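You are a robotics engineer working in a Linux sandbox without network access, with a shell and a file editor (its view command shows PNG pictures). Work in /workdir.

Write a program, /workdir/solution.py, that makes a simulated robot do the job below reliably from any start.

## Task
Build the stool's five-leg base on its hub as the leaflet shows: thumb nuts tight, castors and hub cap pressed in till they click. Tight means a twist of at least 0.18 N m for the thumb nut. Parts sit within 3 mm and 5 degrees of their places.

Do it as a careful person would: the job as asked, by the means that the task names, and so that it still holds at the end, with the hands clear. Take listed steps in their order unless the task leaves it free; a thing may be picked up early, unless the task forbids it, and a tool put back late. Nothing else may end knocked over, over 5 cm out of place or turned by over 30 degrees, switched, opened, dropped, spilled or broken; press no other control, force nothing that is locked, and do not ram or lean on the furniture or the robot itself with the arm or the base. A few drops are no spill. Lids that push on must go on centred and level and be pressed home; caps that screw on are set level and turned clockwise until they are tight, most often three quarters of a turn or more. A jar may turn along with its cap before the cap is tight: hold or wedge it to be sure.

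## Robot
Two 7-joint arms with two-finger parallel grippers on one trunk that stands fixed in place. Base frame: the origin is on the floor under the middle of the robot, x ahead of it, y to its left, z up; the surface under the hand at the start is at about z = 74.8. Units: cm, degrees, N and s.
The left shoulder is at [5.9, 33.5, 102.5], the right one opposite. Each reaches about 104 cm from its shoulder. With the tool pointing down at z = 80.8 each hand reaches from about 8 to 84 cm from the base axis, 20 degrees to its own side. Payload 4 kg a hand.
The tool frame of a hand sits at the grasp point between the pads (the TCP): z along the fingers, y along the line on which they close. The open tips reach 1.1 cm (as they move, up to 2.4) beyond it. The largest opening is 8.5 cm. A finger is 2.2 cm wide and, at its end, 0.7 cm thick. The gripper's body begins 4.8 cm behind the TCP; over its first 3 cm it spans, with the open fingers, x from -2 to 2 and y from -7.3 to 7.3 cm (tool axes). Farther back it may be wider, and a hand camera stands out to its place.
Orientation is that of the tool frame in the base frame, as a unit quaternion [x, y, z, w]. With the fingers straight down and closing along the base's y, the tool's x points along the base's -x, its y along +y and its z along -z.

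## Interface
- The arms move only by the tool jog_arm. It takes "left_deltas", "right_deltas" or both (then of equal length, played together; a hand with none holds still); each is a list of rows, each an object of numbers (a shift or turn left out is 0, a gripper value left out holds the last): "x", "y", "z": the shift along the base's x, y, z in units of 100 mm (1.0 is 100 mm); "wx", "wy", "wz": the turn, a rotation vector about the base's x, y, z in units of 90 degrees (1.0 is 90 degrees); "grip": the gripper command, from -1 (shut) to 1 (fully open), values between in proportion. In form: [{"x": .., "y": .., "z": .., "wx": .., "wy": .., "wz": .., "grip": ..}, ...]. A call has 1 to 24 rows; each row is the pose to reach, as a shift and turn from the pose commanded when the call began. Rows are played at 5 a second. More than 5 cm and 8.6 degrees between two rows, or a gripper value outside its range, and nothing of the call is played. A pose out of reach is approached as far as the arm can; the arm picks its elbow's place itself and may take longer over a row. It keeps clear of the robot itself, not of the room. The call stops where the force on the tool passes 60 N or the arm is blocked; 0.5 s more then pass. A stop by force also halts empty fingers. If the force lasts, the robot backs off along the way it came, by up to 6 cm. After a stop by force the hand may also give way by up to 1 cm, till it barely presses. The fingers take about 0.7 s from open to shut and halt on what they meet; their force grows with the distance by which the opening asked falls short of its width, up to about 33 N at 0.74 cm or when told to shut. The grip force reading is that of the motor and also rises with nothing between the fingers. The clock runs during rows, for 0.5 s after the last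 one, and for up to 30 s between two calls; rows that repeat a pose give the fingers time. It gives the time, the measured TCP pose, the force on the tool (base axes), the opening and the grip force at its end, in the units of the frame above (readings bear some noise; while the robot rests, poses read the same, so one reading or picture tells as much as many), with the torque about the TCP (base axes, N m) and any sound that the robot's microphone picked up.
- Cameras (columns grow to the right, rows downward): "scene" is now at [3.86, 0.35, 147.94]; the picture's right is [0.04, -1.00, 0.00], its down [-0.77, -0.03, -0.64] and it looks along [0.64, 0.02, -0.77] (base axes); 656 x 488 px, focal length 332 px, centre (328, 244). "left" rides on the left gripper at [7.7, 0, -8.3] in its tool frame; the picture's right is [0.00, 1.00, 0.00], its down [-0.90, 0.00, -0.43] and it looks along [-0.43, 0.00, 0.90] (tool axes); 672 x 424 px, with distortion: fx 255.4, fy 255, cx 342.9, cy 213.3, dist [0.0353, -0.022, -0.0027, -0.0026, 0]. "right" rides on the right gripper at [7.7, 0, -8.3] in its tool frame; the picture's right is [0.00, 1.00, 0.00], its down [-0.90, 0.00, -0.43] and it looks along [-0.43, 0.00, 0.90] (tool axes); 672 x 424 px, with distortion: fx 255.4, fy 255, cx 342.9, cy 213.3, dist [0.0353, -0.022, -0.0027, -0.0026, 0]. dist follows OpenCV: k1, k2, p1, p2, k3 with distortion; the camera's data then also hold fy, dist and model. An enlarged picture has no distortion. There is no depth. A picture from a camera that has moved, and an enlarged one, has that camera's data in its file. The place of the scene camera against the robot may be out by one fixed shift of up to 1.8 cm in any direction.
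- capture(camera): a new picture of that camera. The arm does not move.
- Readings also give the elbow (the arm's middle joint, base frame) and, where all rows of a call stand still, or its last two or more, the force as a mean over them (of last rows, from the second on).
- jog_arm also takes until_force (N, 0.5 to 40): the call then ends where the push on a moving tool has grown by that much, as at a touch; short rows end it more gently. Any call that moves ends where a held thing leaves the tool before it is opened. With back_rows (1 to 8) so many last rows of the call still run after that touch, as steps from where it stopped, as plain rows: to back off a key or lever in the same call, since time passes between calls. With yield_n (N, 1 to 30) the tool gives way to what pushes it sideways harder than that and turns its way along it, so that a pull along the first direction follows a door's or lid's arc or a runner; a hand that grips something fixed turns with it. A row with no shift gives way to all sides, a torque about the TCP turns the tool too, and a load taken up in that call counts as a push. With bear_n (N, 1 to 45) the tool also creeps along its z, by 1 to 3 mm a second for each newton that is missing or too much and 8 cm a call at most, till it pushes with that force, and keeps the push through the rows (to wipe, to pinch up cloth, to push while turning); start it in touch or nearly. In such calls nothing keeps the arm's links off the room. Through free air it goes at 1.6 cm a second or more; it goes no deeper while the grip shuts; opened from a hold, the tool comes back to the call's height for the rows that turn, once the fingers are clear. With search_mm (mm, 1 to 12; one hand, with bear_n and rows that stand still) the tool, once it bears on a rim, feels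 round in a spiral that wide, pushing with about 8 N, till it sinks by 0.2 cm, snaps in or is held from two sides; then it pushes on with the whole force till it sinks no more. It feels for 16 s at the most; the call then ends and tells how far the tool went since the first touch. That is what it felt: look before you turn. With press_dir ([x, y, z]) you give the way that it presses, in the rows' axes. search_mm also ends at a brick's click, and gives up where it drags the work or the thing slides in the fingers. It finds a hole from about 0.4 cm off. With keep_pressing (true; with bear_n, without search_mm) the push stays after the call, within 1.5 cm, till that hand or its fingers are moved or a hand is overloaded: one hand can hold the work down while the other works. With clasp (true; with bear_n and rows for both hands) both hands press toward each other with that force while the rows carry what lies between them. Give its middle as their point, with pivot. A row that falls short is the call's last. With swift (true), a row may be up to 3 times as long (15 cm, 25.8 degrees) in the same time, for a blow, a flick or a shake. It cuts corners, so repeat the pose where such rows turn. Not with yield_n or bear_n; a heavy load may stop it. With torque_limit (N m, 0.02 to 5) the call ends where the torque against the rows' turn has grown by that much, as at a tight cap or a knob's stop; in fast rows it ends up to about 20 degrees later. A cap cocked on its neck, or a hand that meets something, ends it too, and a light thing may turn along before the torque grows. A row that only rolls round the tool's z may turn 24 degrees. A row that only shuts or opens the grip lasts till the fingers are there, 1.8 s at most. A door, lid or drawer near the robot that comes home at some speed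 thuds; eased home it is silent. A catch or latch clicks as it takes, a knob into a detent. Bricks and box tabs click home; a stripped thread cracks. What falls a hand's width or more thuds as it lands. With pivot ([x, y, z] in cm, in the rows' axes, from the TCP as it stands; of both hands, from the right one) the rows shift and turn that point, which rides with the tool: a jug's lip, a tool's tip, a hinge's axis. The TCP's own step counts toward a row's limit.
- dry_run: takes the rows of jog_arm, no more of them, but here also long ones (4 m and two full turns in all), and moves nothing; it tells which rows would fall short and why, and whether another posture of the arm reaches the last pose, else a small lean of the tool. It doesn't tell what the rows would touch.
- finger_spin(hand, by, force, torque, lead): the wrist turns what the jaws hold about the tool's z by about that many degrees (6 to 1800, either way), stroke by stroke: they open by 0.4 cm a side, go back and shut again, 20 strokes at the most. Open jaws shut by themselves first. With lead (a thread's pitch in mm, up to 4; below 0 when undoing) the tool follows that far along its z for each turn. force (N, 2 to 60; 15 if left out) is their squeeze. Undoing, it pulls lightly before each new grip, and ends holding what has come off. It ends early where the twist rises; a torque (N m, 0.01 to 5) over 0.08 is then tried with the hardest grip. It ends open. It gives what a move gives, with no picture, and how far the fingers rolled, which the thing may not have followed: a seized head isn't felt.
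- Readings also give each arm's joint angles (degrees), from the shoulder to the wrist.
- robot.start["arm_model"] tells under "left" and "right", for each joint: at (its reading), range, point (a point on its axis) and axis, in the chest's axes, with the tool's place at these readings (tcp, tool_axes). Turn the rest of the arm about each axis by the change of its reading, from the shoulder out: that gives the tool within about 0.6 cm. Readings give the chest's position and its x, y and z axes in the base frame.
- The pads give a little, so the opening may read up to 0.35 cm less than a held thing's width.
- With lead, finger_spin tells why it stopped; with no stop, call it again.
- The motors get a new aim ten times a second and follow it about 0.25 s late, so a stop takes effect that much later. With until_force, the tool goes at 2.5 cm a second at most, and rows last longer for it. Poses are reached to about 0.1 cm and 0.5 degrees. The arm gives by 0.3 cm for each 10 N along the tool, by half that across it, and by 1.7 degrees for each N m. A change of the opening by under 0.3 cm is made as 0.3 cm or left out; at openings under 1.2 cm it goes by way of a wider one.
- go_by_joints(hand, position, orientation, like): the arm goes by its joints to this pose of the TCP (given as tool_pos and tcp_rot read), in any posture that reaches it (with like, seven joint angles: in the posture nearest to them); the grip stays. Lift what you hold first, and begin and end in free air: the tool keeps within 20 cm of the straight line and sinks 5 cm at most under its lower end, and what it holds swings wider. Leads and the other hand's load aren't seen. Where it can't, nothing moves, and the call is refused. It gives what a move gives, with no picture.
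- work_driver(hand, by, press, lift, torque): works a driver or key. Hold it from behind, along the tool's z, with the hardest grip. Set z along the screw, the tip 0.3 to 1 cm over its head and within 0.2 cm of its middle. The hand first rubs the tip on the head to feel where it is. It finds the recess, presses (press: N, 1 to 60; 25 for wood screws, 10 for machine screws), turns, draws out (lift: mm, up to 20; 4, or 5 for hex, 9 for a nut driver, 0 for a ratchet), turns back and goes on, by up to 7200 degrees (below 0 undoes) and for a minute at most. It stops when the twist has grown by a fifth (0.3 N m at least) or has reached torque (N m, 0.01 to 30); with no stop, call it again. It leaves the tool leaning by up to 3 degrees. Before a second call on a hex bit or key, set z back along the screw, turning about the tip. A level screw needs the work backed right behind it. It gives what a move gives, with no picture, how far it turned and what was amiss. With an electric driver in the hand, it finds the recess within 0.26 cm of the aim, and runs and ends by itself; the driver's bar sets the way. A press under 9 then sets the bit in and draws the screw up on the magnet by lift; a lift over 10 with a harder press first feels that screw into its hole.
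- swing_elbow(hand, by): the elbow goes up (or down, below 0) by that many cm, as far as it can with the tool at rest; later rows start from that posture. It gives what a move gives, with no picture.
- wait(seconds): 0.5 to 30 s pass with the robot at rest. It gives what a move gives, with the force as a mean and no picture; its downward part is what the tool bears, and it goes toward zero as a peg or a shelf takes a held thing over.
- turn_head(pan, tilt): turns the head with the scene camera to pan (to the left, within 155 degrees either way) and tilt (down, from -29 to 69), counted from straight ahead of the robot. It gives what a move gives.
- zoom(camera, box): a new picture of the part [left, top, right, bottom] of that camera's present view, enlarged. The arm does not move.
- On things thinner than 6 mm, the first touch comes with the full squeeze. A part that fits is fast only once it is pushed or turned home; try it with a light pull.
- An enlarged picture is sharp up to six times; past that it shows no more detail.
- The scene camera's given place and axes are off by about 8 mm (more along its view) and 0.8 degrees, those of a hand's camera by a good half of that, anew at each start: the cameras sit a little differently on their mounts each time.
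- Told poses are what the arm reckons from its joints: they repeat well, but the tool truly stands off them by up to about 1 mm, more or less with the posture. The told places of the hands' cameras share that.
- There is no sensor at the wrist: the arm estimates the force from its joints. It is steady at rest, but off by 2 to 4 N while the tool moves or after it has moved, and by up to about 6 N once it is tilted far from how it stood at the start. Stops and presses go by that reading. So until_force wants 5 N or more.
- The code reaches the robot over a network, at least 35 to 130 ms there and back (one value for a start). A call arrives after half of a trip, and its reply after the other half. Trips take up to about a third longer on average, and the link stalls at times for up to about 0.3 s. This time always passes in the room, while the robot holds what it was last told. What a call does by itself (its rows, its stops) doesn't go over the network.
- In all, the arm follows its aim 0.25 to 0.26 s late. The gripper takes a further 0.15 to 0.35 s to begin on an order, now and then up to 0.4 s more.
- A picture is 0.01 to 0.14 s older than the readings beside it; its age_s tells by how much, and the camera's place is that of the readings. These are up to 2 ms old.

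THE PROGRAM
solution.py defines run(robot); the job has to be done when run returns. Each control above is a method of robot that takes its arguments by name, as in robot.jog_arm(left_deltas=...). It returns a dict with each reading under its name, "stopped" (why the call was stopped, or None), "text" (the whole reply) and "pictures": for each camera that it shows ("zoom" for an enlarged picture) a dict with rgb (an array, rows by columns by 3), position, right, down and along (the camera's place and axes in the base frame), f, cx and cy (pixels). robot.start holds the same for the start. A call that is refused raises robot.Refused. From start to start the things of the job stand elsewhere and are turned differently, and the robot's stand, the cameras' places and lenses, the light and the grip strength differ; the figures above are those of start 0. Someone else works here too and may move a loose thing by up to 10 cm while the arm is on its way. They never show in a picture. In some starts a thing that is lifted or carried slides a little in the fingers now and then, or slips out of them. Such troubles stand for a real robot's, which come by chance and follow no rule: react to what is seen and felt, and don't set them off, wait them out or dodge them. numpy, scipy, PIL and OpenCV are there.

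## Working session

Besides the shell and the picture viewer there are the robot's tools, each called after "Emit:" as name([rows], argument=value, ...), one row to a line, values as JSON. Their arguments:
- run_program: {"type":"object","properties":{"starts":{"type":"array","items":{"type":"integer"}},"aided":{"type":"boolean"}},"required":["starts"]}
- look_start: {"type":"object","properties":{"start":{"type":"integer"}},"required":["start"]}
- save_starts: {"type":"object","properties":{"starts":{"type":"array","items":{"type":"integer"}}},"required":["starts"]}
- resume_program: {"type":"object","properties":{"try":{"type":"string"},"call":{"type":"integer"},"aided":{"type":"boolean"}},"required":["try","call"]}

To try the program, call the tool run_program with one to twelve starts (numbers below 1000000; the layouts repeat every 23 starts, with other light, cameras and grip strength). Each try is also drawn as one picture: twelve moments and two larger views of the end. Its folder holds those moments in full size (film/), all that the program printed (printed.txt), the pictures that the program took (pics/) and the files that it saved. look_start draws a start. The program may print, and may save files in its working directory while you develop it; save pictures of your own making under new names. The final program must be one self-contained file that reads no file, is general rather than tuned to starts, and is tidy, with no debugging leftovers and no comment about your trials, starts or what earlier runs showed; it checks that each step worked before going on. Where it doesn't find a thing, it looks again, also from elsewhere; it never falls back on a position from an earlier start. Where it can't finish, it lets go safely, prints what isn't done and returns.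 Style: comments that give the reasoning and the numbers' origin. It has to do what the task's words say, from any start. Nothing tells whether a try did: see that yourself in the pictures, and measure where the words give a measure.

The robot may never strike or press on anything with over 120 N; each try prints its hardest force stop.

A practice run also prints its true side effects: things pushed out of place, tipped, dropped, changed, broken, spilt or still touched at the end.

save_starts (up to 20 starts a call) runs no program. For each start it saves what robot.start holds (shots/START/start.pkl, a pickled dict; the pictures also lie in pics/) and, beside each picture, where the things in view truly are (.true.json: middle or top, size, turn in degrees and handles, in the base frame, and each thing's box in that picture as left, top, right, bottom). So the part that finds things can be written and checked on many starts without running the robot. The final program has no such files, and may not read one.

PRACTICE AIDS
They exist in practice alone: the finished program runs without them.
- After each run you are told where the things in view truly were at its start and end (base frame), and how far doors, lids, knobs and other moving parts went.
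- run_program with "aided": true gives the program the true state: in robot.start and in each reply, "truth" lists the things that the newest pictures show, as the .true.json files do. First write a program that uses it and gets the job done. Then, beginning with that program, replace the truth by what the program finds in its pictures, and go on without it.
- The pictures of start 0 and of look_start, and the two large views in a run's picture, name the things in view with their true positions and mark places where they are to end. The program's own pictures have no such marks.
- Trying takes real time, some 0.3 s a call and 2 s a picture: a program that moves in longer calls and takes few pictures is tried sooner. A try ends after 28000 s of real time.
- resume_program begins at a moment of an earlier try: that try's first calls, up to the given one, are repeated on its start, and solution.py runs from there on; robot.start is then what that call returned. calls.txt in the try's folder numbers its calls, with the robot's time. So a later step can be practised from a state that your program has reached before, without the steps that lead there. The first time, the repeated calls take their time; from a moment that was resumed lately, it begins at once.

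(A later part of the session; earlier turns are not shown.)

Emit:
run_program(starts=[223,224,225,226,227,228,229,230])

```text
start 223: the program ran to its end; ended at 2420 s after 917 calls; force stops 0; side effects: none; picture: runs/036_start223/film.png
truly, at the start (base frame, cm): stool leg middle [39.0, 43.5, 75.2], turned -87.0 degrees; stool leg middle [47.7, 46.8, 75.2], turned -106.0 degrees; stool leg middle [53.6, 28.8, 75.2], turned -156.0 degrees; stool leg middle [59.6, 44.9, 75.2], turned -57.0 degrees; stool leg middle [75.6, 49.9, 75.2], turned 48.0 degrees; clamp ring middle [54.8, -26.8, 76.1], turned -67.0 degrees; thumb nut middle [58.2, -11.9, 76.0], turned -165.0 degrees; stool castor middle [45.5, 12.4, 77.4], turned 159.0 degrees; thumb nut middle [69.7, -29.6, 76.0], turned -22.0 degrees; stool castor middle [57.7, -1.0, 77.4], turned 99.0 degrees; thumb nut middle [67.3, -17.9, 76.0], turned -45.0 degrees; stool castor middle [40.8, -9.1, 76.2], turned -121.0 degrees; thumb nut middle [91.2, -31.8, 75.2], turned -142.0 degrees; stool castor middle [71.2, -4.8, 76.2], turned -27.0 degrees; thumb nut middle [81.5, -19.2, 75.2], turned 33.0 degrees; stool castor middle [77.2, -27.4, 76.4], turned -56.0 degrees
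truly, at the end (base frame, cm): stool leg middle [45.8, 2.7, 78.8], turned -144.0 degrees; stool leg middle [45.7, 16.2, 78.8], turned 144.0 degrees; stool leg middle [58.6, -1.4, 78.8], turned -72.0 degrees; stool leg middle [58.6, 20.4, 78.8], turned 72.0 degrees; stool leg middle [66.5, 9.5, 78.8], turned 0.0 degrees; clamp ring middle [55.0, 9.5, 80.6], turned -162.0 degrees; thumb nut middle [50.8, 12.6, 81.6], turned -75.0 degrees; stool castor middle [39.2, -2.0, 81.4], turned -144.0 degrees; thumb nut middle [50.8, 6.5, 81.6], turned 77.0 degrees; stool castor middle [61.1, 28.1, 81.4], turned 72.0 degrees; thumb nut middle [56.6, 4.6, 81.6], turned 70.0 degrees; stool castor middle [39.2, 20.9, 81.4], turned 144.0 degrees; thumb nut middle [56.6, 14.5, 81.6], turned -173.0 degrees; stool castor middle [74.6, 9.5, 81.4], turned 0.0 degrees; thumb nut middle [60.2, 9.5, 81.6], turned -112.0 degrees; stool castor middle [61.1, -9.1, 81.4], turned -71.0 degrees
a part slipped out of the fingers
The base is built.

start 224: the program ran to its end; ended at 2056 s after 758 calls; force stops 0; side effects: none; picture: runs/036_start224/film.png
truly, at the start (base frame, cm): stool leg middle [58.1, -25.7, 75.2], turned -44.0 degrees; stool leg middle [92.6, -28.2, 75.2], turned 34.0 degrees; stool leg middle [68.0, -18.8, 75.2], turned -106.0 degrees; stool leg middle [89.6, -17.5, 75.2], turned 39.0 degrees; stool leg middle [83.1, -36.7, 75.2], turned 142.0 degrees; clamp ring middle [25.2, -66.3, 76.0], turned -130.0 degrees; thumb nut middle [38.2, -70.6, 76.0], turned -25.0 degrees; stool castor middle [34.3, -56.3, 76.8], turned 159.0 degrees; stool castor middle [41.8, -45.4, 77.4], turned 102.0 degrees; thumb nut middle [27.8, -48.7, 75.2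], turned 55.0 degrees; stool castor middle [45.2, -80.4, 77.0], turned 158.0 degrees; thumb nut middle [60.7, -69.3, 75.2], turned 165.0 degrees; stool castor middle [55.0, -64.7, 76.6], turned 137.0 degrees; thumb nut middle [25.6, -94.4, 75.2], turned -143.0 degrees; stool castor middle [52.6, -70.3, 76.2], turned 21.0 degrees; hub cap middle [39.9, -88.5, 75.4], turned -130.0 degrees
truly, at the end (base frame, cm): stool leg middle [50.9, -35.0, 78.8], turned 99.0 degrees; stool leg middle [60.8, -54.4, 78.8], turned -45.0 degrees; stool leg middle [41.4, -44.5, 78.8], turned 171.0 degrees; stool leg middle [63.0, -41.1, 78.8], turned 27.0 degrees; stool leg middle [47.5, -56.6, 78.8], turned -117.0 degrees; clamp ring middle [52.7, -46.4, 80.6], turned -135.0 degrees; thumb nut middle [50.3, -51.0, 81.6], turned 66.0 degrees; stool castor middle [43.8, -63.8, 81.4], turned -117.0 degrees; thumb nut middle [51.9, -41.2, 81.6], turned 26.0 degrees; stool castor middle [49.6, -27.0, 81.4], turned 98.0 degrees; thumb nut middle [57.3, -44.0, 81.6], turned -38.0 degrees; stool castor middle [33.4, -43.2, 81.4], turned 170.0 degrees; thumb nut middle [56.3, -50.0, 81.6], turned -180.0 degrees; stool castor middle [66.5, -60.1, 81.4], turned -45.0 degrees; thumb nut middle [47.5, -45.5, 81.6], turned -20.0 degrees; stool castor middle [70.2, -37.5, 81.4], turned 27.0 degrees
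The base is built.

start 225: the program ran to its end; ended at 2172 s after 788 calls; force stops 0; side effects: none; picture: runs/036_start225/film.png
truly, at the start (base frame, cm): stool leg middle [70.0, 38.8, 75.2], turned 93.0 degrees; stool leg middle [33.4, 37.7, 75.2], turned 117.0 degrees; stool leg middle [43.8, 31.5, 75.2], turned -97.0 degrees; stool leg middle [56.4, 15.0, 75.2], turned -61.0 degrees; stool leg middle [56.1, 33.6, 75.2], turned -155.0 degrees; clamp ring middle [44.5, -33.5, 76.1], turned -92.0 degrees; thumb nut middle [70.8, -40.7, 75.2], turned -159.0 degrees; stool castor middle [35.4, -19.9, 76.5], turned 47.0 degrees; thumb nut middle [62.4, -14.3, 75.2], turned 83.0 degrees; stool castor middle [72.3, -29.9, 76.2], turned -48.0 degrees; thumb nut middle [27.0, -15.1, 75.2], turned 59.0 degrees; stool castor middle [62.3, -8.6, 76.5], turned -166.0 degrees; thumb nut middle [59.9, -19.0, 75.2], turned -69.0 degrees; stool castor middle [37.1, -8.0, 77.4], turned -54.0 degrees; thumb nut middle [54.9, -18.4, 75.2], turned -170.0 degrees; stool castor middle [61.0, -29.9, 77.0], turned 46.0 degrees
truly, at the end (base frame, cm): stool leg middle [48.6, 10.3, 78.8], turned 72.0 degrees; stool leg middle [56.5, -0.5, 78.8], turned 0.0 degrees; stool leg middle [35.8, 6.2, 78.8], turned 144.0 degrees; stool leg middle [48.6, -11.4, 78.8], turned -72.0 degrees; stool leg middle [35.7, -7.2, 78.8], turned -144.0 degrees; clamp ring middle [45.0, -0.6, 80.6], turned 126.0 degrees; thumb nut middle [46.6, 4.5, 81.6], turned -148.0 degrees; stool castor middle [29.2, 11.0, 81.4], turned 144.0 degrees; thumb nut middle [46.6, -5.4, 81.6], turned -139.0 degrees; stool castor middle [64.6, -0.5, 81.4], turned 0.0 degrees; thumb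 nut middle [40.8, -3.5, 81.6], turned 26.0 degrees; stool castor middle [29.2, -12.0, 81.4], turned -144.0 degrees; thumb nut middle [50.2, -0.5, 81.6], turned -175.0 degrees; stool castor middle [51.1, -19.1, 81.4], turned -72.0 degrees; thumb nut middle [40.8, 2.6, 81.6], turned 122.0 degrees; stool castor middle [51.1, 18.0, 81.4], turned 72.0 degrees
The base is built.

start 226: the program ran to its end; ended at 2499 s after 969 calls; force stops 0; side effects: none; picture: runs/036_start226/film.png
truly, at the start (base frame, cm): stool leg middle [42.5, 39.3, 75.2], turned -87.0 degrees; stool leg middle [49.7, 49.6, 75.2], turned -90.0 degrees; stool leg middle [54.9, 47.3, 75.2], turned -92.0 degrees; stool leg middle [62.4, 42.0, 75.2], turned -77.0 degrees; stool leg middle [73.2, 43.7, 75.2], turned -116.0 degrees; clamp ring middle [46.4, -20.5, 76.2], turned -66.0 degrees; thumb nut middle [46.3, -1.3, 75.2], turned 16.0 degrees; stool castor middle [47.5, 8.1, 77.4], turned 66.0 degrees; thumb nut middle [61.4, -35.1, 75.2], turned 75.0 degrees; stool castor middle [82.3, -18.0, 76.2], turned 68.0 degrees; thumb nut middle [66.1, -1.8, 75.2], turned 130.0 degrees; stool castor middle [44.7, 20.1, 77.4], turned 73.0 degrees; thumb nut middle [62.8, -13.6, 76.0], turned 143.0 degrees; stool castor middle [64.0, 9.2, 77.4], turned 56.0 degrees; thumb nut middle [78.0, 4.5, 75.2], turned -104.0 degrees; stool castor middle [51.4, -4.5, 76.5], turned 102.0 degrees
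truly, at the end (base frame, cm): stool leg middle [45.7, 21.2, 78.8], turned 144.0 degrees; stool leg middle [66.5, 14.5, 78.8], turned 0.0 degrees; stool leg middle [58.6, 25.4, 78.8], turned 72.0 degrees; stool leg middle [45.7, 7.7, 78.8], turned -144.0 degrees; stool leg middle [58.6, 3.5, 78.8], turned -72.0 degrees; clamp ring middle [55.0, 14.4, 80.6], turned -90.0 degrees; thumb nut middle [50.8, 11.4, 81.6], turned 138.0 degrees; stool castor middle [61.1, -4.2, 81.4], turned -72.0 degrees; thumb nut middle [60.2, 14.5, 81.6], turned 27.0 degrees; stool castor middle [74.6, 14.4, 81.4], turned 0.0 degrees; thumb nut middle [50.8, 17.6, 81.6], turned 81.0 degrees; stool castor middle [39.2, 2.9, 81.4], turned -144.0 degrees; thumb nut middle [56.6, 9.6, 81.6], turned -134.0 degrees; stool castor middle [61.1, 33.1, 81.4], turned 71.0 degrees; thumb nut middle [56.6, 19.4, 81.6], turned 67.0 degrees; stool castor middle [39.2, 25.9, 81.4], turned 144.0 degrees
the castor doesn't sit in the fingers as it should; it is set down to be taken anew
The base is built.

start 227: the program ran to its end; ended at 2246 s after 840 calls; force stops 0; side effects: none; picture: runs/036_start227/film.png
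truly, at the start (base frame, cm): stool leg middle [34.4, 25.1, 75.2], turned -86.0 degrees; stool leg middle [40.6, 31.1, 75.2], turned -94.0 degrees; stool leg middle [39.1, 13.3, 75.2], turned -3.0 degrees; stool leg middle [54.5, 34.4, 75.2], turned -87.0 degrees; stool leg middle [66.5, 20.9, 75.2], turned -107.0 degrees; clamp ring middle [41.2, -43.0, 76.2], turned -70.0 degrees; thumb nut middle [32.8, -21.0, 75.2], turned -91.0 degrees; stool castor middle [60.1, -11.4, 77.4], turned -175.0 degrees; thumb nut middle [79.2, -45.6, 75.2], turned 91.0 degrees; stool castor middle [80.3, -34.7, 76.2], turned -4.0 degrees; thumb nut middle [74.0, -40.5, 75.2], turned 155.0 degrees; stool castor middle [63.0, -55.1, 76.2], turned 109.0 degrees; thumb nut middle [37.5, -22.5, 75.2], turned 37.0 degrees; stool castor middle [62.7, -24.6, 76.2], turned -159.0 degrees; thumb nut middle [70.1, -21.8, 75.2], turned -130.0 degrees; stool castor middle [63.4, -36.8, 77.0], turned 157.0 degrees
truly, at the end (base frame, cm): stool leg middle [40.7, -12.2, 78.8], turned -144.0 degrees; stool leg middle [53.6, -16.5, 78.8], turned -72.0 degrees; stool leg middle [40.7, 1.3, 78.8], turned 144.0 degrees; stool leg middle [61.5, -5.5, 78.8], turned 0.0 degrees; stool leg middle [53.5, 5.5, 78.8], turned 72.0 degrees; clamp ring middle [50.0, -5.4, 80.6], turned 126.0 degrees; thumb nut middle [55.2, -5.5, 81.6], turned 80.0 degrees; stool castor middle [34.1, -17.0, 81.4], turned -144.0 degrees; thumb nut middle [45.8, -2.4, 81.6], turned 2.0 degrees; stool castor middle [56.1, 13.2, 81.4], turned 72.0 degrees; thumb nut middle [51.6, -0.5, 81.6], turned -104.0 degrees; stool castor middle [69.6, -5.5, 81.4], turned 1.0 degrees; thumb nut middle [45.8, -8.5, 81.6], turned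 -4.0 degrees; stool castor middle [56.1, -24.2, 81.4], turned -72.0 degrees; thumb nut middle [51.6, -10.4, 81.6], turned -149.0 degrees; stool castor middle [34.2, 6.0, 81.4], turned 144.0 degrees
The base is built.

start 228: the program ran to its end; ended at 2440 s after 934 calls; force stops 0; side effects: none; picture: runs/036_start228/film.png
truly, at the start (base frame, cm): stool leg middle [38.0, 32.8, 75.2], turned 90.0 degrees; stool leg middle [46.3, 33.3, 75.2], turned -80.0 degrees; stool leg middle [53.8, 41.1, 75.2], turned -95.0 degrees; stool leg middle [68.4, 26.2, 75.2], turned 76.0 degrees; stool leg middle [75.8, 26.2, 75.2], turned -91.0 degrees; clamp ring middle [46.5, -28.3, 76.2], turned -76.0 degrees; thumb nut middle [38.6, -11.3, 75.2], turned 120.0 degrees; stool castor middle [47.3, -1.0, 77.4], turned -153.0 degrees; thumb nut middle [59.7, -45.8, 75.2], turned 110.0 degrees; stool castor middle [65.4, -28.5, 77.0], turned 92.0 degrees; thumb nut middle [80.7, -24.8, 75.2], turned 151.0 degrees; stool castor middle [40.4, 9.1, 77.4], turned -163.0 degrees; thumb nut middle [78.7, -5.5, 75.2], turned 34.0 degrees; stool castor middle [67.1, 3.6, 77.4], turned 151.0 degrees; thumb nut middle [44.3, -14.3, 75.2], turned -90.0 degrees; stool castor middle [79.7, -31.2, 76.2], turned 94.0 degrees
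truly, at the end (base frame, cm): stool leg middle [45.8, 11.3, 78.8], turned 144.0 degrees; stool leg middle [45.7, -2.2, 78.8], turned -144.0 degrees; stool leg middle [66.5, 4.5, 78.8], turned 0.0 degrees; stool leg middle [58.5, 15.5, 78.8], turned 72.0 degrees; stool leg middle [58.6, -6.4, 78.8], turned -72.0 degrees; clamp ring middle [55.0, 4.5, 80.6], turned 54.0 degrees; thumb nut middle [56.6, -0.4, 81.6], turned 122.0 degrees; stool castor middle [39.2, -7.0, 81.4], turned -144.0 degrees; thumb nut middle [56.6, 9.5, 81.6], turned -95.0 degrees; stool castor middle [74.6, 4.5, 81.4], turned 0.0 degrees; thumb nut middle [50.8, 7.6, 81.6], turned -98.0 degrees; stool castor middle [61.1, -14.1, 81.4], turned -71.0 degrees; thumb nut middle [60.2, 4.5, 81.6], turned 146.0 degrees; stool castor middle [39.3, 16.1, 81.4], turned 143.0 degrees; thumb nut middle [50.8, 1.5, 81.6], turned -108.0 degrees; stool castor middle [61.1, 23.2, 81.4], turned 72.0 degrees
The base is built.

start 229: the program ran to its end; ended at 2386 s after 881 calls; force stops 0; side effects: none; picture: runs/036_start229/film.png
truly, at the start (base frame, cm): stool leg middle [39.6, 38.2, 75.2], turned -95.0 degrees; stool leg middle [46.8, 28.5, 75.2], turned -89.0 degrees; stool leg middle [80.8, 37.6, 75.2], turned -70.0 degrees; stool leg middle [64.3, 34.3, 75.2], turned -98.0 degrees; stool leg middle [73.0, 18.4, 75.2], turned -93.0 degrees; clamp ring middle [51.2, -31.6, 76.1], turned -86.0 degrees; thumb nut middle [76.7, -1.5, 75.2], turned -48.0 degrees; stool castor middle [36.2, -0.2, 76.4], turned 75.0 degrees; thumb nut middle [83.8, -23.8, 75.2], turned 105.0 degrees; stool castor middle [43.2, -14.6, 76.2], turned 121.0 degrees; thumb nut middle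 [55.8, -45.8, 75.2], turned -177.0 degrees; stool castor middle [61.4, 12.8, 77.4], turned -44.0 degrees; thumb nut middle [61.9, -24.6, 76.0], turned 137.0 degrees; stool castor middle [63.3, -13.8, 76.2], turned 96.0 degrees; thumb nut middle [82.6, -37.0, 75.2], turned -177.0 degrees; stool castor middle [64.6, 1.3, 77.4], turned 127.0 degrees
truly, at the end (base frame, cm): stool leg middle [45.8, -2.3, 78.8], turned -144.0 degrees; stool leg middle [45.7, 11.2, 78.8], turned 144.0 degrees; stool leg middle [58.5, -6.4, 78.8], turned -72.0 degrees; stool leg middle [58.6, 15.4, 78.8], turned 72.0 degrees; stool leg middle [66.5, 4.5, 78.8], turned 0.0 degrees; clamp ring middle [54.9, 4.6, 80.6], turned -90.0 degrees; thumb nut middle [50.8, 1.5, 81.6], turned -96.0 degrees; stool castor middle [39.2, 15.9, 81.4], turned 144.0 degrees; thumb nut middle [56.6, 9.5, 81.6], turned -104.0 degrees; stool castor middle [39.2, -7.0, 81.4], turned -144.0 degrees; thumb nut middle [50.8, 7.6, 81.6], turned 84.0 degrees; stool castor middle [61.1, -14.1, 81.4], turned -71.0 degrees; thumb nut middle [56.6, -0.4, 81.6], turned 16.0 degrees; stool castor middle [74.6, 4.5, 81.4], turned 0.0 degrees; thumb nut middle [60.2, 4.5, 81.6], turned 32.0 degrees; stool castor middle [61.1, 23.1, 81.4], turned 72.0 degrees
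The base is built.

start 230: the program ran to its end; ended at 2384 s after 849 calls; force stops 0; side effects: none; picture: runs/036_start230/film.png
truly, at the start (base frame, cm): stool leg middle [46.6, 23.7, 75.2], turned 179.0 degrees; stool leg middle [35.5, 41.8, 75.2], turned -84.0 degrees; stool leg middle [48.9, 37.2, 75.2], turned -82.0 degrees; stool leg middle [56.8, 41.2, 75.2], turned -83.0 degrees; stool leg middle [74.1, 36.5, 75.2], turned 31.0 degrees; clamp ring middle [41.1, -34.4, 76.2], turned -70.0 degrees; thumb nut middle [70.1, -2.0, 75.2], turned 72.0 degrees; stool castor middle [62.6, -10.0, 76.2], turned 124.0 degrees; thumb nut middle [54.3, -30.2, 76.0], turned 26.0 degrees; stool castor middle [48.6, -15.0, 76.4], turned 178.0 degrees; thumb nut middle [56.9, -35.8, 76.0], turned -86.0 degrees; stool castor middle [56.6, 11.8, 77.4], turned -139.0 degrees; thumb nut middle [80.5, -31.5, 75.2], turned 94.0 degrees; stool castor middle [56.6, -19.3, 78.1], turned -90.0 degrees; thumb nut middle [60.1, -43.9, 75.1], turned -52.0 degrees; stool castor middle [72.7, -22.9, 76.2], turned 70.0 degrees
truly, at the end (base frame, cm): stool leg middle [40.7, -2.3, 78.8], turned -144.0 degrees; stool leg middle [53.6, -6.4, 78.8], turned -72.0 degrees; stool leg middle [40.8, 11.2, 78.8], turned 144.0 degrees; stool leg middle [53.6, 15.4, 78.8], turned 72.0 degrees; stool leg middle [61.4, 4.5, 78.8], turned 0.0 degrees; clamp ring middle [50.0, 4.5, 80.6], turned -18.0 degrees; thumb nut middle [55.2, 4.5, 81.6], turned 167.0 degrees; stool castor middle [56.1, -14.1, 81.4], turned -72.0 degrees; thumb nut middle [51.6, -0.4, 81.6], turned 63.0 degrees; stool castor middle [34.2, -7.0, 81.4], turned -144.0 degrees; thumb nut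 middle [45.8, 1.5, 81.6], turned -109.0 degrees; stool castor middle [69.5, 4.5, 81.4], turned 1.0 degrees; thumb nut middle [51.6, 9.5, 81.6], turned -128.0 degrees; stool castor middle [34.2, 16.0, 81.4], turned 144.0 degrees; thumb nut middle [45.8, 7.6, 81.6], turned 127.0 degrees; stool castor middle [56.1, 23.1, 81.4], turned 73.0 degrees
The base is built.
```

```bash
cd /workdir; cat tmp/endfinal.py; python tmp/endfinal.py 36; grep -H "" runs/036_start*/printed.txt
```

```text
# endfinal.py RUN: the program's last zoom picture of each try (its review of the finished base)
import sys,glob,cv2,numpy as np,re
ims=[]
for run in sys.argv[1:]:
  for D in sorted(glob.glob('/workdir/runs/%03d_start*'%int(run))):
    fs=sorted(glob.glob(D+'/pics/*_zoom.png'),key=lambda f:int(f.split('/')[-1].split('_')[0]))
    im=cv2.imread(fs[-1]); h,w=im.shape[:2]; im=im[:,(w-h)//2-10:(w+h)//2+10]; im=cv2.resize(im,(400,382),interpolation=cv2.INTER_AREA)
    cv2.putText(im,D.split('start')[-1],(5,22),0,.7,(0,255,255),2); ims.append(im)
c=4 if len(ims)>6 else 3
while len(ims)%c: ims.append(0*ims[0])
cv2.imwrite('/workdir/tmp/a.png',np.vstack([np.hstack(ims[k:k+c]) for k in range(0,len(ims),c)]))
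runs/036_start223/printed.txt:a part slipped out of the fingers
runs/036_start223/printed.txt:The base is built.
runs/036_start224/printed.txt:The base is built.
runs/036_start225/printed.txt:The base is built.
runs/036_start226/printed.txt:the castor doesn't sit in the fingers as it should; it is set down to be taken anew
runs/036_start226/printed.txt:The base is built.
runs/036_start227/printed.txt:The base is built.
runs/036_start228/printed.txt:The base is built.
runs/036_start229/printed.txt:The base is built.
runs/036_start230/printed.txt:The base is built.
```

View /workdir/tmp/a.png

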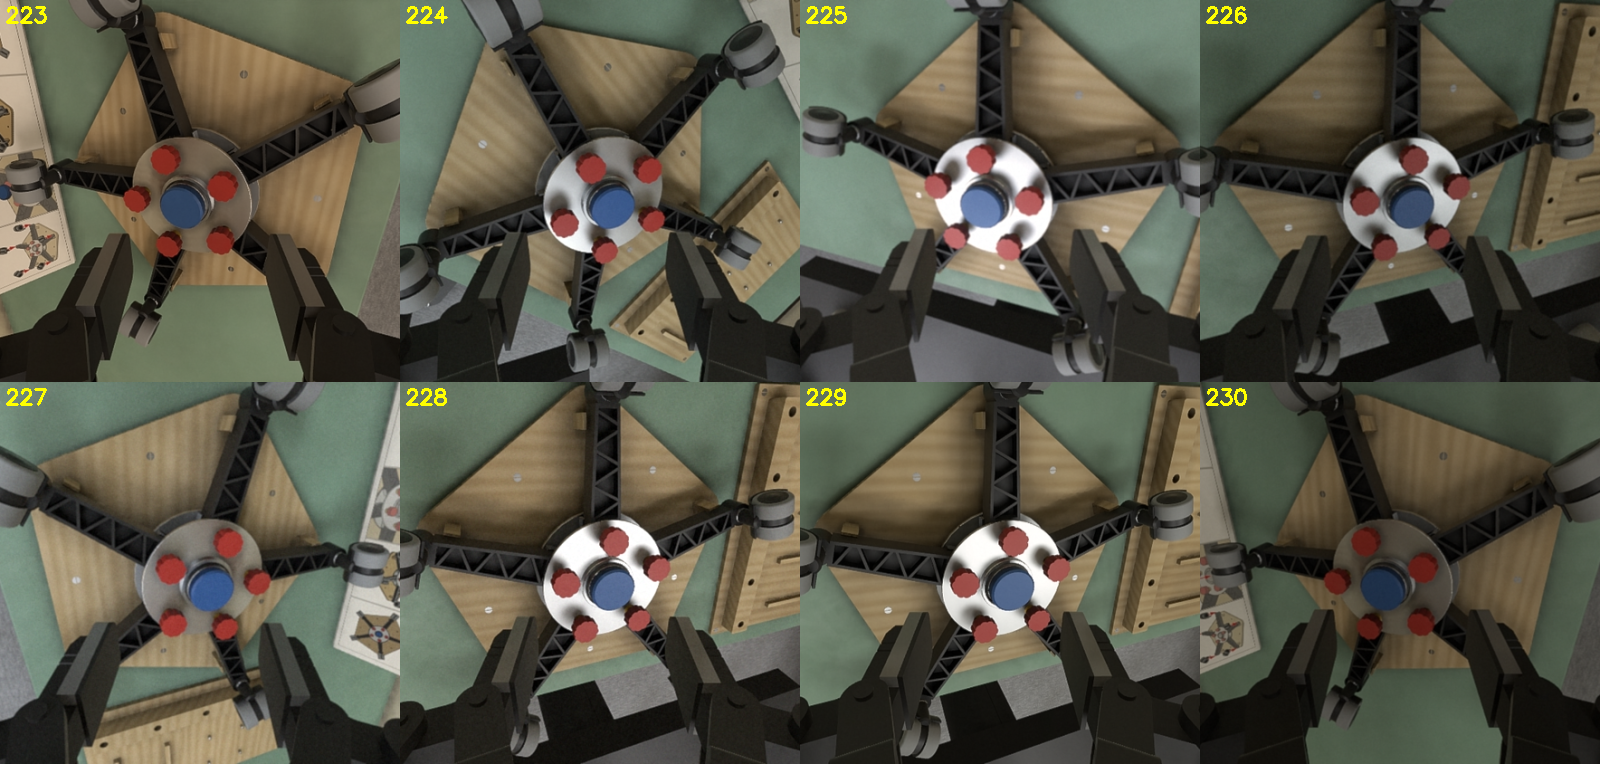

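```bash
cd /workdir; cat dev/p10*.py dev/p20*.py
```

```text
# ----------------------------------------------------------------------------------------------
# Poses and meshes. Lengths are in cm and angles in degrees; a pose is a 4 x 4 matrix.
# ----------------------------------------------------------------------------------------------

EX, EY, EZ = np.eye(3)


def unit(v):
    return v / (np.linalg.norm(v, axis=-1, keepdims=True) + 1e-12)


def angle_between(a, b):
    return np.degrees(np.arccos(np.clip(np.sum(unit(a) * unit(b), -1), -1, 1)))


def heading(v):
    """The direction of a vector as seen from above, anticlockwise from x."""
    return np.degrees(np.arctan2(v[..., 1], v[..., 0]))


def wrapped(angle, period=360):
    return (angle + period / 2) % period - period / 2


def pose(position=(0, 0, 0), rotation=np.eye(3)):
    """One pose, or a stack of them from stacks of positions and rotation matrices."""
    position, rotation = np.asarray(position, float), np.asarray(rotation, float)
    T = np.zeros(np.broadcast_shapes(position.shape[:-1], rotation.shape[:-2]) + (4, 4))
    T[..., :3, :3], T[..., :3, 3], T[..., 3, 3] = rotation, position, 1
    return T


def shift(x=0.0, y=0.0, z=0.0):
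    return pose((x, y, z))


def turn(axis, degrees):
    """A turn about an axis through the origin, or a stack of them from an array of angles."""
    vectors = np.asarray(axis, float) * np.asarray(degrees, float)[..., None]
    matrices = Rotation.from_rotvec(vectors.reshape(-1, 3), degrees=True).as_matrix()
    return pose(rotation=matrices.reshape(vectors.shape + (3,)))


def nudge(step):
    """The pose of six numbers: a shift and a rotation vector."""
    step = np.asarray(step, float)
    return pose(step[..., :3], Rotation.from_rotvec(step[..., 3:], degrees=True).as_matrix())


def step_of(T):
    """The inverse of nudge."""
    return np.concatenate([T[..., :3, 3], Rotation.from_matrix(T[..., :3, :3]).as_rotvec(degrees=True)], -1)


def swing(a, b):
    """The shortest turn that takes direction a to direction b."""
    axis = np.cross(a, b)
    if np.linalg.norm(axis) < 1e-9:
        axis = np.cross(a, EX if abs(a[0]) < 0.9 else EY)
    return turn(unit(axis), angle_between(a, b))


def are_near(poses, T, length, degrees):
    """Whether a pose, or each of a stack, is within so many cm and degrees of T."""
    distance = np.linalg.norm(poses[..., :3, 3] - T[:3, 3], axis=-1)
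    trace = np.sum(poses[..., :3, :3] * T[:3, :3], (-1, -2))
    return (distance < length) & (trace > 1 + 2 * np.cos(np.radians(degrees)))


def inverse(T):
    return np.linalg.inv(T)


def carried(T, points):
    """Points (n x 3) moved by a pose, or by each of a stack of poses."""
    points = np.asarray(points, float)
    if points.ndim == 1:
        return T[..., :3, :3] @ points + T[..., :3, 3]
    return points @ np.swapaxes(T[..., :3, :3], -1, -2) + T[..., None, :3, 3]


# The paints that things have. The gripper and the room around the table may have any colour.
# A piece of a mesh is a pair: flat quads (n x 4 x 3), and their paints.
BLACK, DARK, GREY, STEEL, RED, BRASS, BLUE, WOOD, TABLE, PAPER, GRIPPER, ROOM = range(12)


def lathe(profile, paint, sides=40, arc=(0, 360), at=np.eye(4)):
    """A profile of (radius, height) points, running upward on the outside, swept round z."""
    angles = np.radians(np.linspace(*arc, sides + 1))
    r, z = np.array(profile, float).T
    v = np.stack([np.outer(r, np.cos(angles)), np.outer(r, np.sin(angles)), np.outer(z, np.ones(sides + 1))], -1)
    quads = np.stack([v[:-1, :-1], v[:-1, 1:], v[1:, 1:], v[1:, :-1]], 2).reshape(-1, 4, 3)
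    paints = np.repeat(np.broadcast_to(paint, len(r) - 1), sides)
    if arc[1] - arc[0] < 360 and profile[0] == profile[-1]:
        quads, paints = np.concatenate([quads, [v[:4, 0], v[3::-1, -1]]]), np.append(paints, paints[:2])
    return carried(at, quads), paints


def rod(radius, low, high, paint, sides=20, at=np.eye(4)):
    return lathe([(0, low), (radius, low), (radius, high), (0, high)], paint, sides, at=at)


def prism(outline, low, high, paint, at=np.eye(4)):
    """An anticlockwise outline, each point of it visible from its middle, drawn out along z."""
    a = np.array(outline, float)
    b, middle = np.roll(a, -1, 0), np.broadcast_to(a.mean(0), a.shape)
    a0, b0, m0, a1, b1, m1 = (np.column_stack([p, np.full(len(a), z)]) for z in (low, high) for p in (a, b, middle))
    quads = np.concatenate([np.stack(q, 1) for q in ((a0, b0, b1, a1), (m1, m1, a1, b1), (m0, m0, b0, a0))])
    return carried(at, quads), np.full(len(quads), paint)


def block(x, y, z, paint, at=np.eye(4)):
    """A box, given by its ranges along the three axes."""
    (x0, x1), (y0, y1) = sorted(x), sorted(y)
    return prism([(x0, y0), (x1, y0), (x1, y1), (x0, y1)], *sorted(z), paint, at)


class Shape:
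    """A painted mesh, with points along those of its edges that can show in a picture."""

    def __init__(self, pieces, spacing=0.3):
        self.quads = np.concatenate([quads for quads, _ in pieces])
        self.paints = np.concatenate([paints for _, paints in pieces])
        q = self.quads
        self.normals = unit(np.cross(q[:, 2] - q[:, 0], q[:, 3] - q[:, 1]))
        self.corners, index = np.unique(q.reshape(-1, 3).round(4) + 0.0, axis=0, return_inverse=True)
        self.middle = (self.corners.min(0) + self.corners.max(0)) / 2
        self.radius = np.linalg.norm(self.corners - self.middle, axis=1).max()
        # Two faces meet where they run through the same pair of corners in opposite ways.
        owner = {(a, b): (face, k) for face, quad in enumerate(index.reshape(-1, 4).tolist())
                 for k, (a, b) in enumerate(zip(quad, quad[1:] + quad[:1])) if a != b}
        edges = np.array([(face, k, owner[b, a][0]) for (a, b), (face, k) in owner.items()
                          if (b, a) in owner and face < owner[b, a][0]])
        one, k, other = edges.T
        bend = angle_between(self.normals[one], self.normals[other])
        keep = (bend > 1) | (self.paints[one] != self.paints[other])
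        one, k, other, bend = one[keep], k[keep], other[keep], bend[keep]
        start, end = q[one, k], q[one, (k + 1) % 4]
        count = np.maximum(1, np.linalg.norm(end - start, axis=1) // spacing).astype(int)
        which = np.repeat(np.arange(len(one)), count)
        share = np.concatenate([(np.arange(n) + 0.5) / n for n in count])[:, None]
        self.edge_points = start[which] + share * (end - start)[which]
        self.edge_spans = ((end - start) / count[:, None])[which]
        self.edge_faces = np.column_stack([one, other])[which]
        # Inside the outline an edge shows where the paint changes, and at a sharp bend in bare metal.
        paints = self.paints[self.edge_faces]
        self.edge_shows = (paints[:, 0] != paints[:, 1]) | ((paints[:, 0] == STEEL) & (bend[which] > 60))

    def cast(self, eye, rays):
        """For rays from the eye (in the shape's frame): how many ray lengths to the first face, and that face."""
        q = self.quads - eye
        plane = np.sum(q[:, 0] * self.normals, 1)
        front = np.flatnonzero(plane < 0)
        depth, face = np.full(len(rays), np.inf), np.full(len(rays), -1)
        # A ray meets a face if it lies inside the four planes through the eye and the face's sides.
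        walls = unit(np.cross(q[front], np.roll(q[front], -1, 1))).transpose(1, 2, 0).astype(np.float32)
        ways = unit(rays).astype(np.float32)
        inside = ways @ walls[0] <= 1e-6
        for wall in walls[1:]:
            inside &= ways @ wall <= 1e-6
        ray, hit = np.divmod(np.flatnonzero(inside), max(1, len(front)))
        hit = front[hit]
        far = plane[hit] / np.minimum(np.sum(rays[ray] * self.normals[hit], 1), -1e-9)
        order = np.argsort(-far)
        depth[ray[order]], face[ray[order]] = far[order], hit[order]
        return depth, face

    def outline(self, eye, count):
        """About so many of the edge points that the eye sees.

        Gives the points, a way outward at each, the length of edge that each stands for, and the paints
        on the inner and outer side. The outer paint is -1 where the shape ends.
        """
        sight = self.edge_points - eye
        facing = -np.einsum("nij,nj->ni", self.normals[self.edge_faces], unit(sight))
        rim = (facing[:, 0] > 0) != (facing[:, 1] > 0)
        shown = np.flatnonzero(rim | (self.edge_shows & (facing.min(1) > 0.12)))
        index = shown[np.linspace(0, len(shown) - 1, min(count, len(shown))).astype(int)]
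        sight = sight[index]
        # The first face lies to the left of the edge's way, so this points away from the face that is seen.
        near = (facing[index, 0] <= 0).astype(int)
        across = np.cross(unit(sight), self.edge_spans[index]) * (1 - 2 * near)[:, None]
        outward, length = unit(across), np.linalg.norm(across, axis=1) * len(shown) / len(index)
        # A ray just outside the edge tells whether the shape hides it, and what of the shape lies behind it.
        depth, face = self.cast(eye, sight + 0.03 * outward)
        seen = depth > 1 - 0.15 / np.linalg.norm(sight, axis=1)
        inner, outer = self.paints[self.edge_faces[index, near]], np.where(face < 0, -1, self.paints[face])
        return self.edge_points[index][seen], outward[seen], length[seen], inner[seen], outer[seen]


# ----------------------------------------------------------------------------------------------
# The things of the job. Their sizes were measured in enlarged pictures of the hand cameras.
# ----------------------------------------------------------------------------------------------

FIFTHS = turn(EZ, 72.0 * np.arange(5))
HUB_HEIGHT = 3.6  # of the hub's disc over the table
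STUD_CIRCLE, STUD_TOP, TUBE_TOP = 5.2, 3.7, 3.95  # a radius, and two heights over the disc
LEG_LENGTH, LEG_HEIGHT = 12.8, 2.4  # from hole to hole, and upright
RING_PLATE = 0.4  # its thickness
STEM_OFFSET, STEM_COLLAR, STEM_LENGTH = 1.7, 2.85, 1.92  # a castor's collar lies so far beside and under its axle
STEM_MIDDLE = np.array([-STEM_OFFSET, 0, -STEM_COLLAR - STEM_LENGTH / 2])
CAP_DEPTH = 0.64  # how deep the cap goes into the hub's tube
RAIL_TOP = 3.2  # of the kit's rail over the table
RAIL_HOLES = pose([(7.5 * k, 0, RAIL_TOP) for k in range(-2, 3)])


def stand_pieces():
    """The hub on its jig. The origin is on top of the disc, and x points to a stud."""
    floor = 1.2 - HUB_HEIGHT
    corner = [(15.78 + 3 * np.cos(a), 3 * np.sin(a), 0) for a in np.radians([-36, -18, 0, 18, 36])]
    hub = [(0, -0.4), (7.05, -0.4), (7.05, 0), (2.36, 0), (2.36, TUBE_TOP), (1.93, TUBE_TOP), (1.93, 0), (0, 0)]
    pieces = [lathe(hub, STEEL), prism(carried(FIFTHS, corner).reshape(-1, 3)[:, :2], -HUB_HEIGHT, floor, WOOD)]
    for at in FIFTHS:
        pieces += [rod(0.29, 0, STUD_TOP, STEEL, 10, at @ shift(STUD_CIRCLE)),
                   block((14.9, 16.33), (-1.67, 1.67), (floor, 0), WOOD, at)]
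        for side in (1, -1):
            pieces += [block((4.6, 6.58), (1.69 * side, 1.9 * side), (0, 0.97), STEEL, at),
                       block((14.9, 16.33), (1.4 * side, 1.73 * side), (0, 0.9), WOOD, at)]
    return pieces


def kit_pieces():
    """The kit's board, with a rail that has holes for castors, two bars for the ring, and pins for nuts."""
    pieces = [block((-18, 18), (-19.95, 3.3), (0, 0.8), WOOD), block((-16.5, 16.5), (-1.5, 1.5), (0.8, RAIL_TOP), WOOD)]
    pieces += [rod(0.6, 1, RAIL_TOP + 0.01, BLACK, 28, shift(*hole[:2, 3])) for hole in RAIL_HOLES]
    pieces += [block((x - 0.5, x + 0.5), (-19, -7), (0.8, 1.6), WOOD) for x in (-14, -6)]
    pins = [(1.6, -9), (7.7, -9), (13.8, -9), (1.6, -16), (7.7, -16)]
    return pieces + [rod(0.25, 0.8, 1.4, WOOD, 6, shift(x, y)) for x, y in pins]


def leaflet_pieces():
    """A card on a stand that leans back. Its face is cut into strips, so that the height map follows its slope."""
    side = [*np.linspace((0.15, 0), (26.5, 15.2), 17), (26.3, 15.5), (0, 18)]
    return [prism(side, -21.2, 21.2, PAPER, pose(rotation=np.array([EZ, EX, EY]).T))]


def leg_pieces():
    """The origin is at the bottom of the small hole, x points to the tip, and the ribs are up."""
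    end = [(1.6 * np.cos(a), 1.6 * np.sin(a)) for a in np.radians(np.linspace(90, 270, 13))]
    pockets = [[(1.62, 1.2), (1.62, -1.29), (2.96, -1.24)], [(1.88, 1.28), (3.27, -1.22), (4.58, 1.17)],
               [(3.57, -1.21), (6.18, -1.09), (4.92, 1.16)], [(5.25, 1.14), (6.55, -1.15), (7.8, 1.02)],
               [(6.95, -1.06), (9.38, -0.95), (8.2, 1.1)], [(8.63, 0.99), (9.85, -1.05), (11.0, 0.88)],
               [(10.32, -0.9), (11.38, -0.86), (11.38, 0.87)]]
    top = LEG_HEIGHT - 0.1, LEG_HEIGHT + 0.01
    return [prism(end + [(1.6, -1.6), (11.8, -1.14), (11.8, 1.14), (1.6, 1.6)], 0, LEG_HEIGHT, DARK),
            rod(1.35, 0, LEG_HEIGHT, DARK, 24, shift(LEG_LENGTH)),
            rod(0.345, -0.01, top[1], BLACK, 12), rod(0.575, *top, BLACK, 12, shift(LEG_LENGTH)),
            *(prism(pocket, *top, BLACK) for pocket in pockets)]


def ring_pieces():
    """The origin is under the middle, and x points to a hole. Open sheets leave the holes free."""
    t = RING_PLATE
    pieces = [lathe([(5.65, 0), (6.8, 0), (6.8, t), (5.65, t)], STEEL, 60),
              lathe([(4.75, t), (2.86, t), (2.86, 1.2), (2.45, 1.2), (2.45, 0), (4.75, 0)], STEEL, 40)]
    for at in FIFTHS:
        pieces += [lathe([(0.95, t), (0.36, t), (0.36, 0), (0.95, 0)], STEEL, 16, at=at @ shift(STUD_CIRCLE)),
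                   lathe([(5.7, t), (4.7, t)], STEEL, 6, (6, 66), at),
                   lathe([(4.7, 0), (5.7, 0)], STEEL, 6, (6, 66), at)]
    return pieces


def nut_pieces():
    """The origin is under the brass sleeve. The ten shallow lobes of the knob are replaced by their mean radius."""
    profile = [(0, 0), (0.68, 0), (0.68, 1.19), (1.325, 1.19), (1.325, 2.4), (0, 2.4)]
    return [lathe(profile, [BRASS, BRASS, RED, RED, RED], 44)]


def castor_pieces():
    """The origin is in the middle of the twin wheel, y along its axle; the stem points down, at x < 0."""
    axle = turn(EX, -90)
    half = [(1.77, 0.46), (2.0, 0.46), (2.0, 1.9), (1.92, 2.08), (1.74, 2.16), (1.475, 2.16), (0, 2.2)]
    paints = [GREY] * 5 + [DARK]
    tip = -STEM_COLLAR - STEM_LENGTH
    stem = [(0, tip), (0.445, tip), (0.545, tip + 0.12), (0.545, -STEM_COLLAR), (0.83, -STEM_COLLAR),
            (0.83, -2.56), (0.83, 0.04), (0, 0.04)]
    hood = [(2.05, -2.07), (2.3, -2.07), (2.3, 2.07), (2.05, 2.07), (2.05, -2.07)]
    return [lathe([(r, -y) for r, y in half[::-1]] + half, paints[::-1] + [DARK] + paints, 28, at=axle),
            lathe(hood, DARK, 14, (5.7, 174.3), axle),
            lathe(stem, [STEEL] * 5 + [DARK] * 2, 16, at=shift(-STEM_OFFSET))]


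def cap_pieces():
    """The origin is under the plug."""
    profile = [(0, 0), (1.85, 0), (1.85, 0.87), (2.35, 0.87), (2.35, 1.65), (2.15, 1.8), (0, 1.8)]
    return [lathe(profile, BLUE, 32)]


def finger_joint(opening):
    """A finger swings on a link of 5.715 cm: where that link ends (y, z in the tool frame), and its angle."""
    angle = np.arcsin(opening / 11.43 - 0.094)
    return np.array([1.27 + 5.715 * np.sin(angle), 5.715 * np.cos(angle) - 7.72]), angle


def fingertip(opening):
    """How far the fingers reach beyond the TCP: as the task says, 1.1 cm when open and 2.4 when shut."""
    return finger_joint(opening)[0][1] + 4.45


def finger_pieces(opening):
    """Both fingers with their links, drawn in the plane in which they swing, and the palm between them."""
    joint, angle = finger_joint(opening)
    pad, tip = opening / 2, fingertip(opening)
    outer = joint + (1.79, -0.65)
    knuckle = np.array([3.06, -8.37]) + 3.17 * np.array([np.sin(angle + 0.99), np.cos(angle + 0.99)])

    def link(a, b, half):
        along = unit(b - a) * half
        across = np.array([-along[1], along[0]])
        return [a - along - across, b + along - across, b + along + across, a - along + across]

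    plates = [([(pad, tip - 3.75), (pad + 0.75, tip - 3.75), (pad + 0.75, tip), (pad, tip)], 1.1),
              ([joint + (-0.6, -0.5), outer + (0.5, -0.5), outer + (0.5, 0.5), (pad + 1.5, tip - 2.3),
                (pad + 0.75, tip - 1.7), (pad + 0.2, tip - 3.75)], 1.35),
              (link(np.array([1.27, -7.72]), joint, 0.55), 1.95),
              (link(knuckle, outer, 0.55), 1.35), (link(np.array([3.06, -8.37]), knuckle, 0.6), 1.35)]
    plane = pose(rotation=np.array([EY, EZ, EX]).T)
    return [prism(outline, -half, half, GRIPPER, turn(EZ, side) @ plane)
            for outline, half in plates for side in (0, 180)] + [block((-2, 2), (-3, 3), (-6.2, -4.8), GRIPPER)]


def body_pieces():
    """The gripper's body, the hand camera on its bracket, and the wrist."""
    return [block((-2, 2), (-3.8, 3.8), (-9, -6.2), GRIPPER), rod(3.9, -14.5, -8, GRIPPER, 12),
            block((3, 9.6), (-2.4, 2.4), (-12.5, -8.6), GRIPPER), rod(4.6, -33, -14.5, GRIPPER, 12),
            block((3, 8.5), (-4.8, 4.8), (-19, -14), GRIPPER)]


@functools.lru_cache(None)
def gripper_shape(opening):
    return Shape(finger_pieces(opening) + body_pieces())
```

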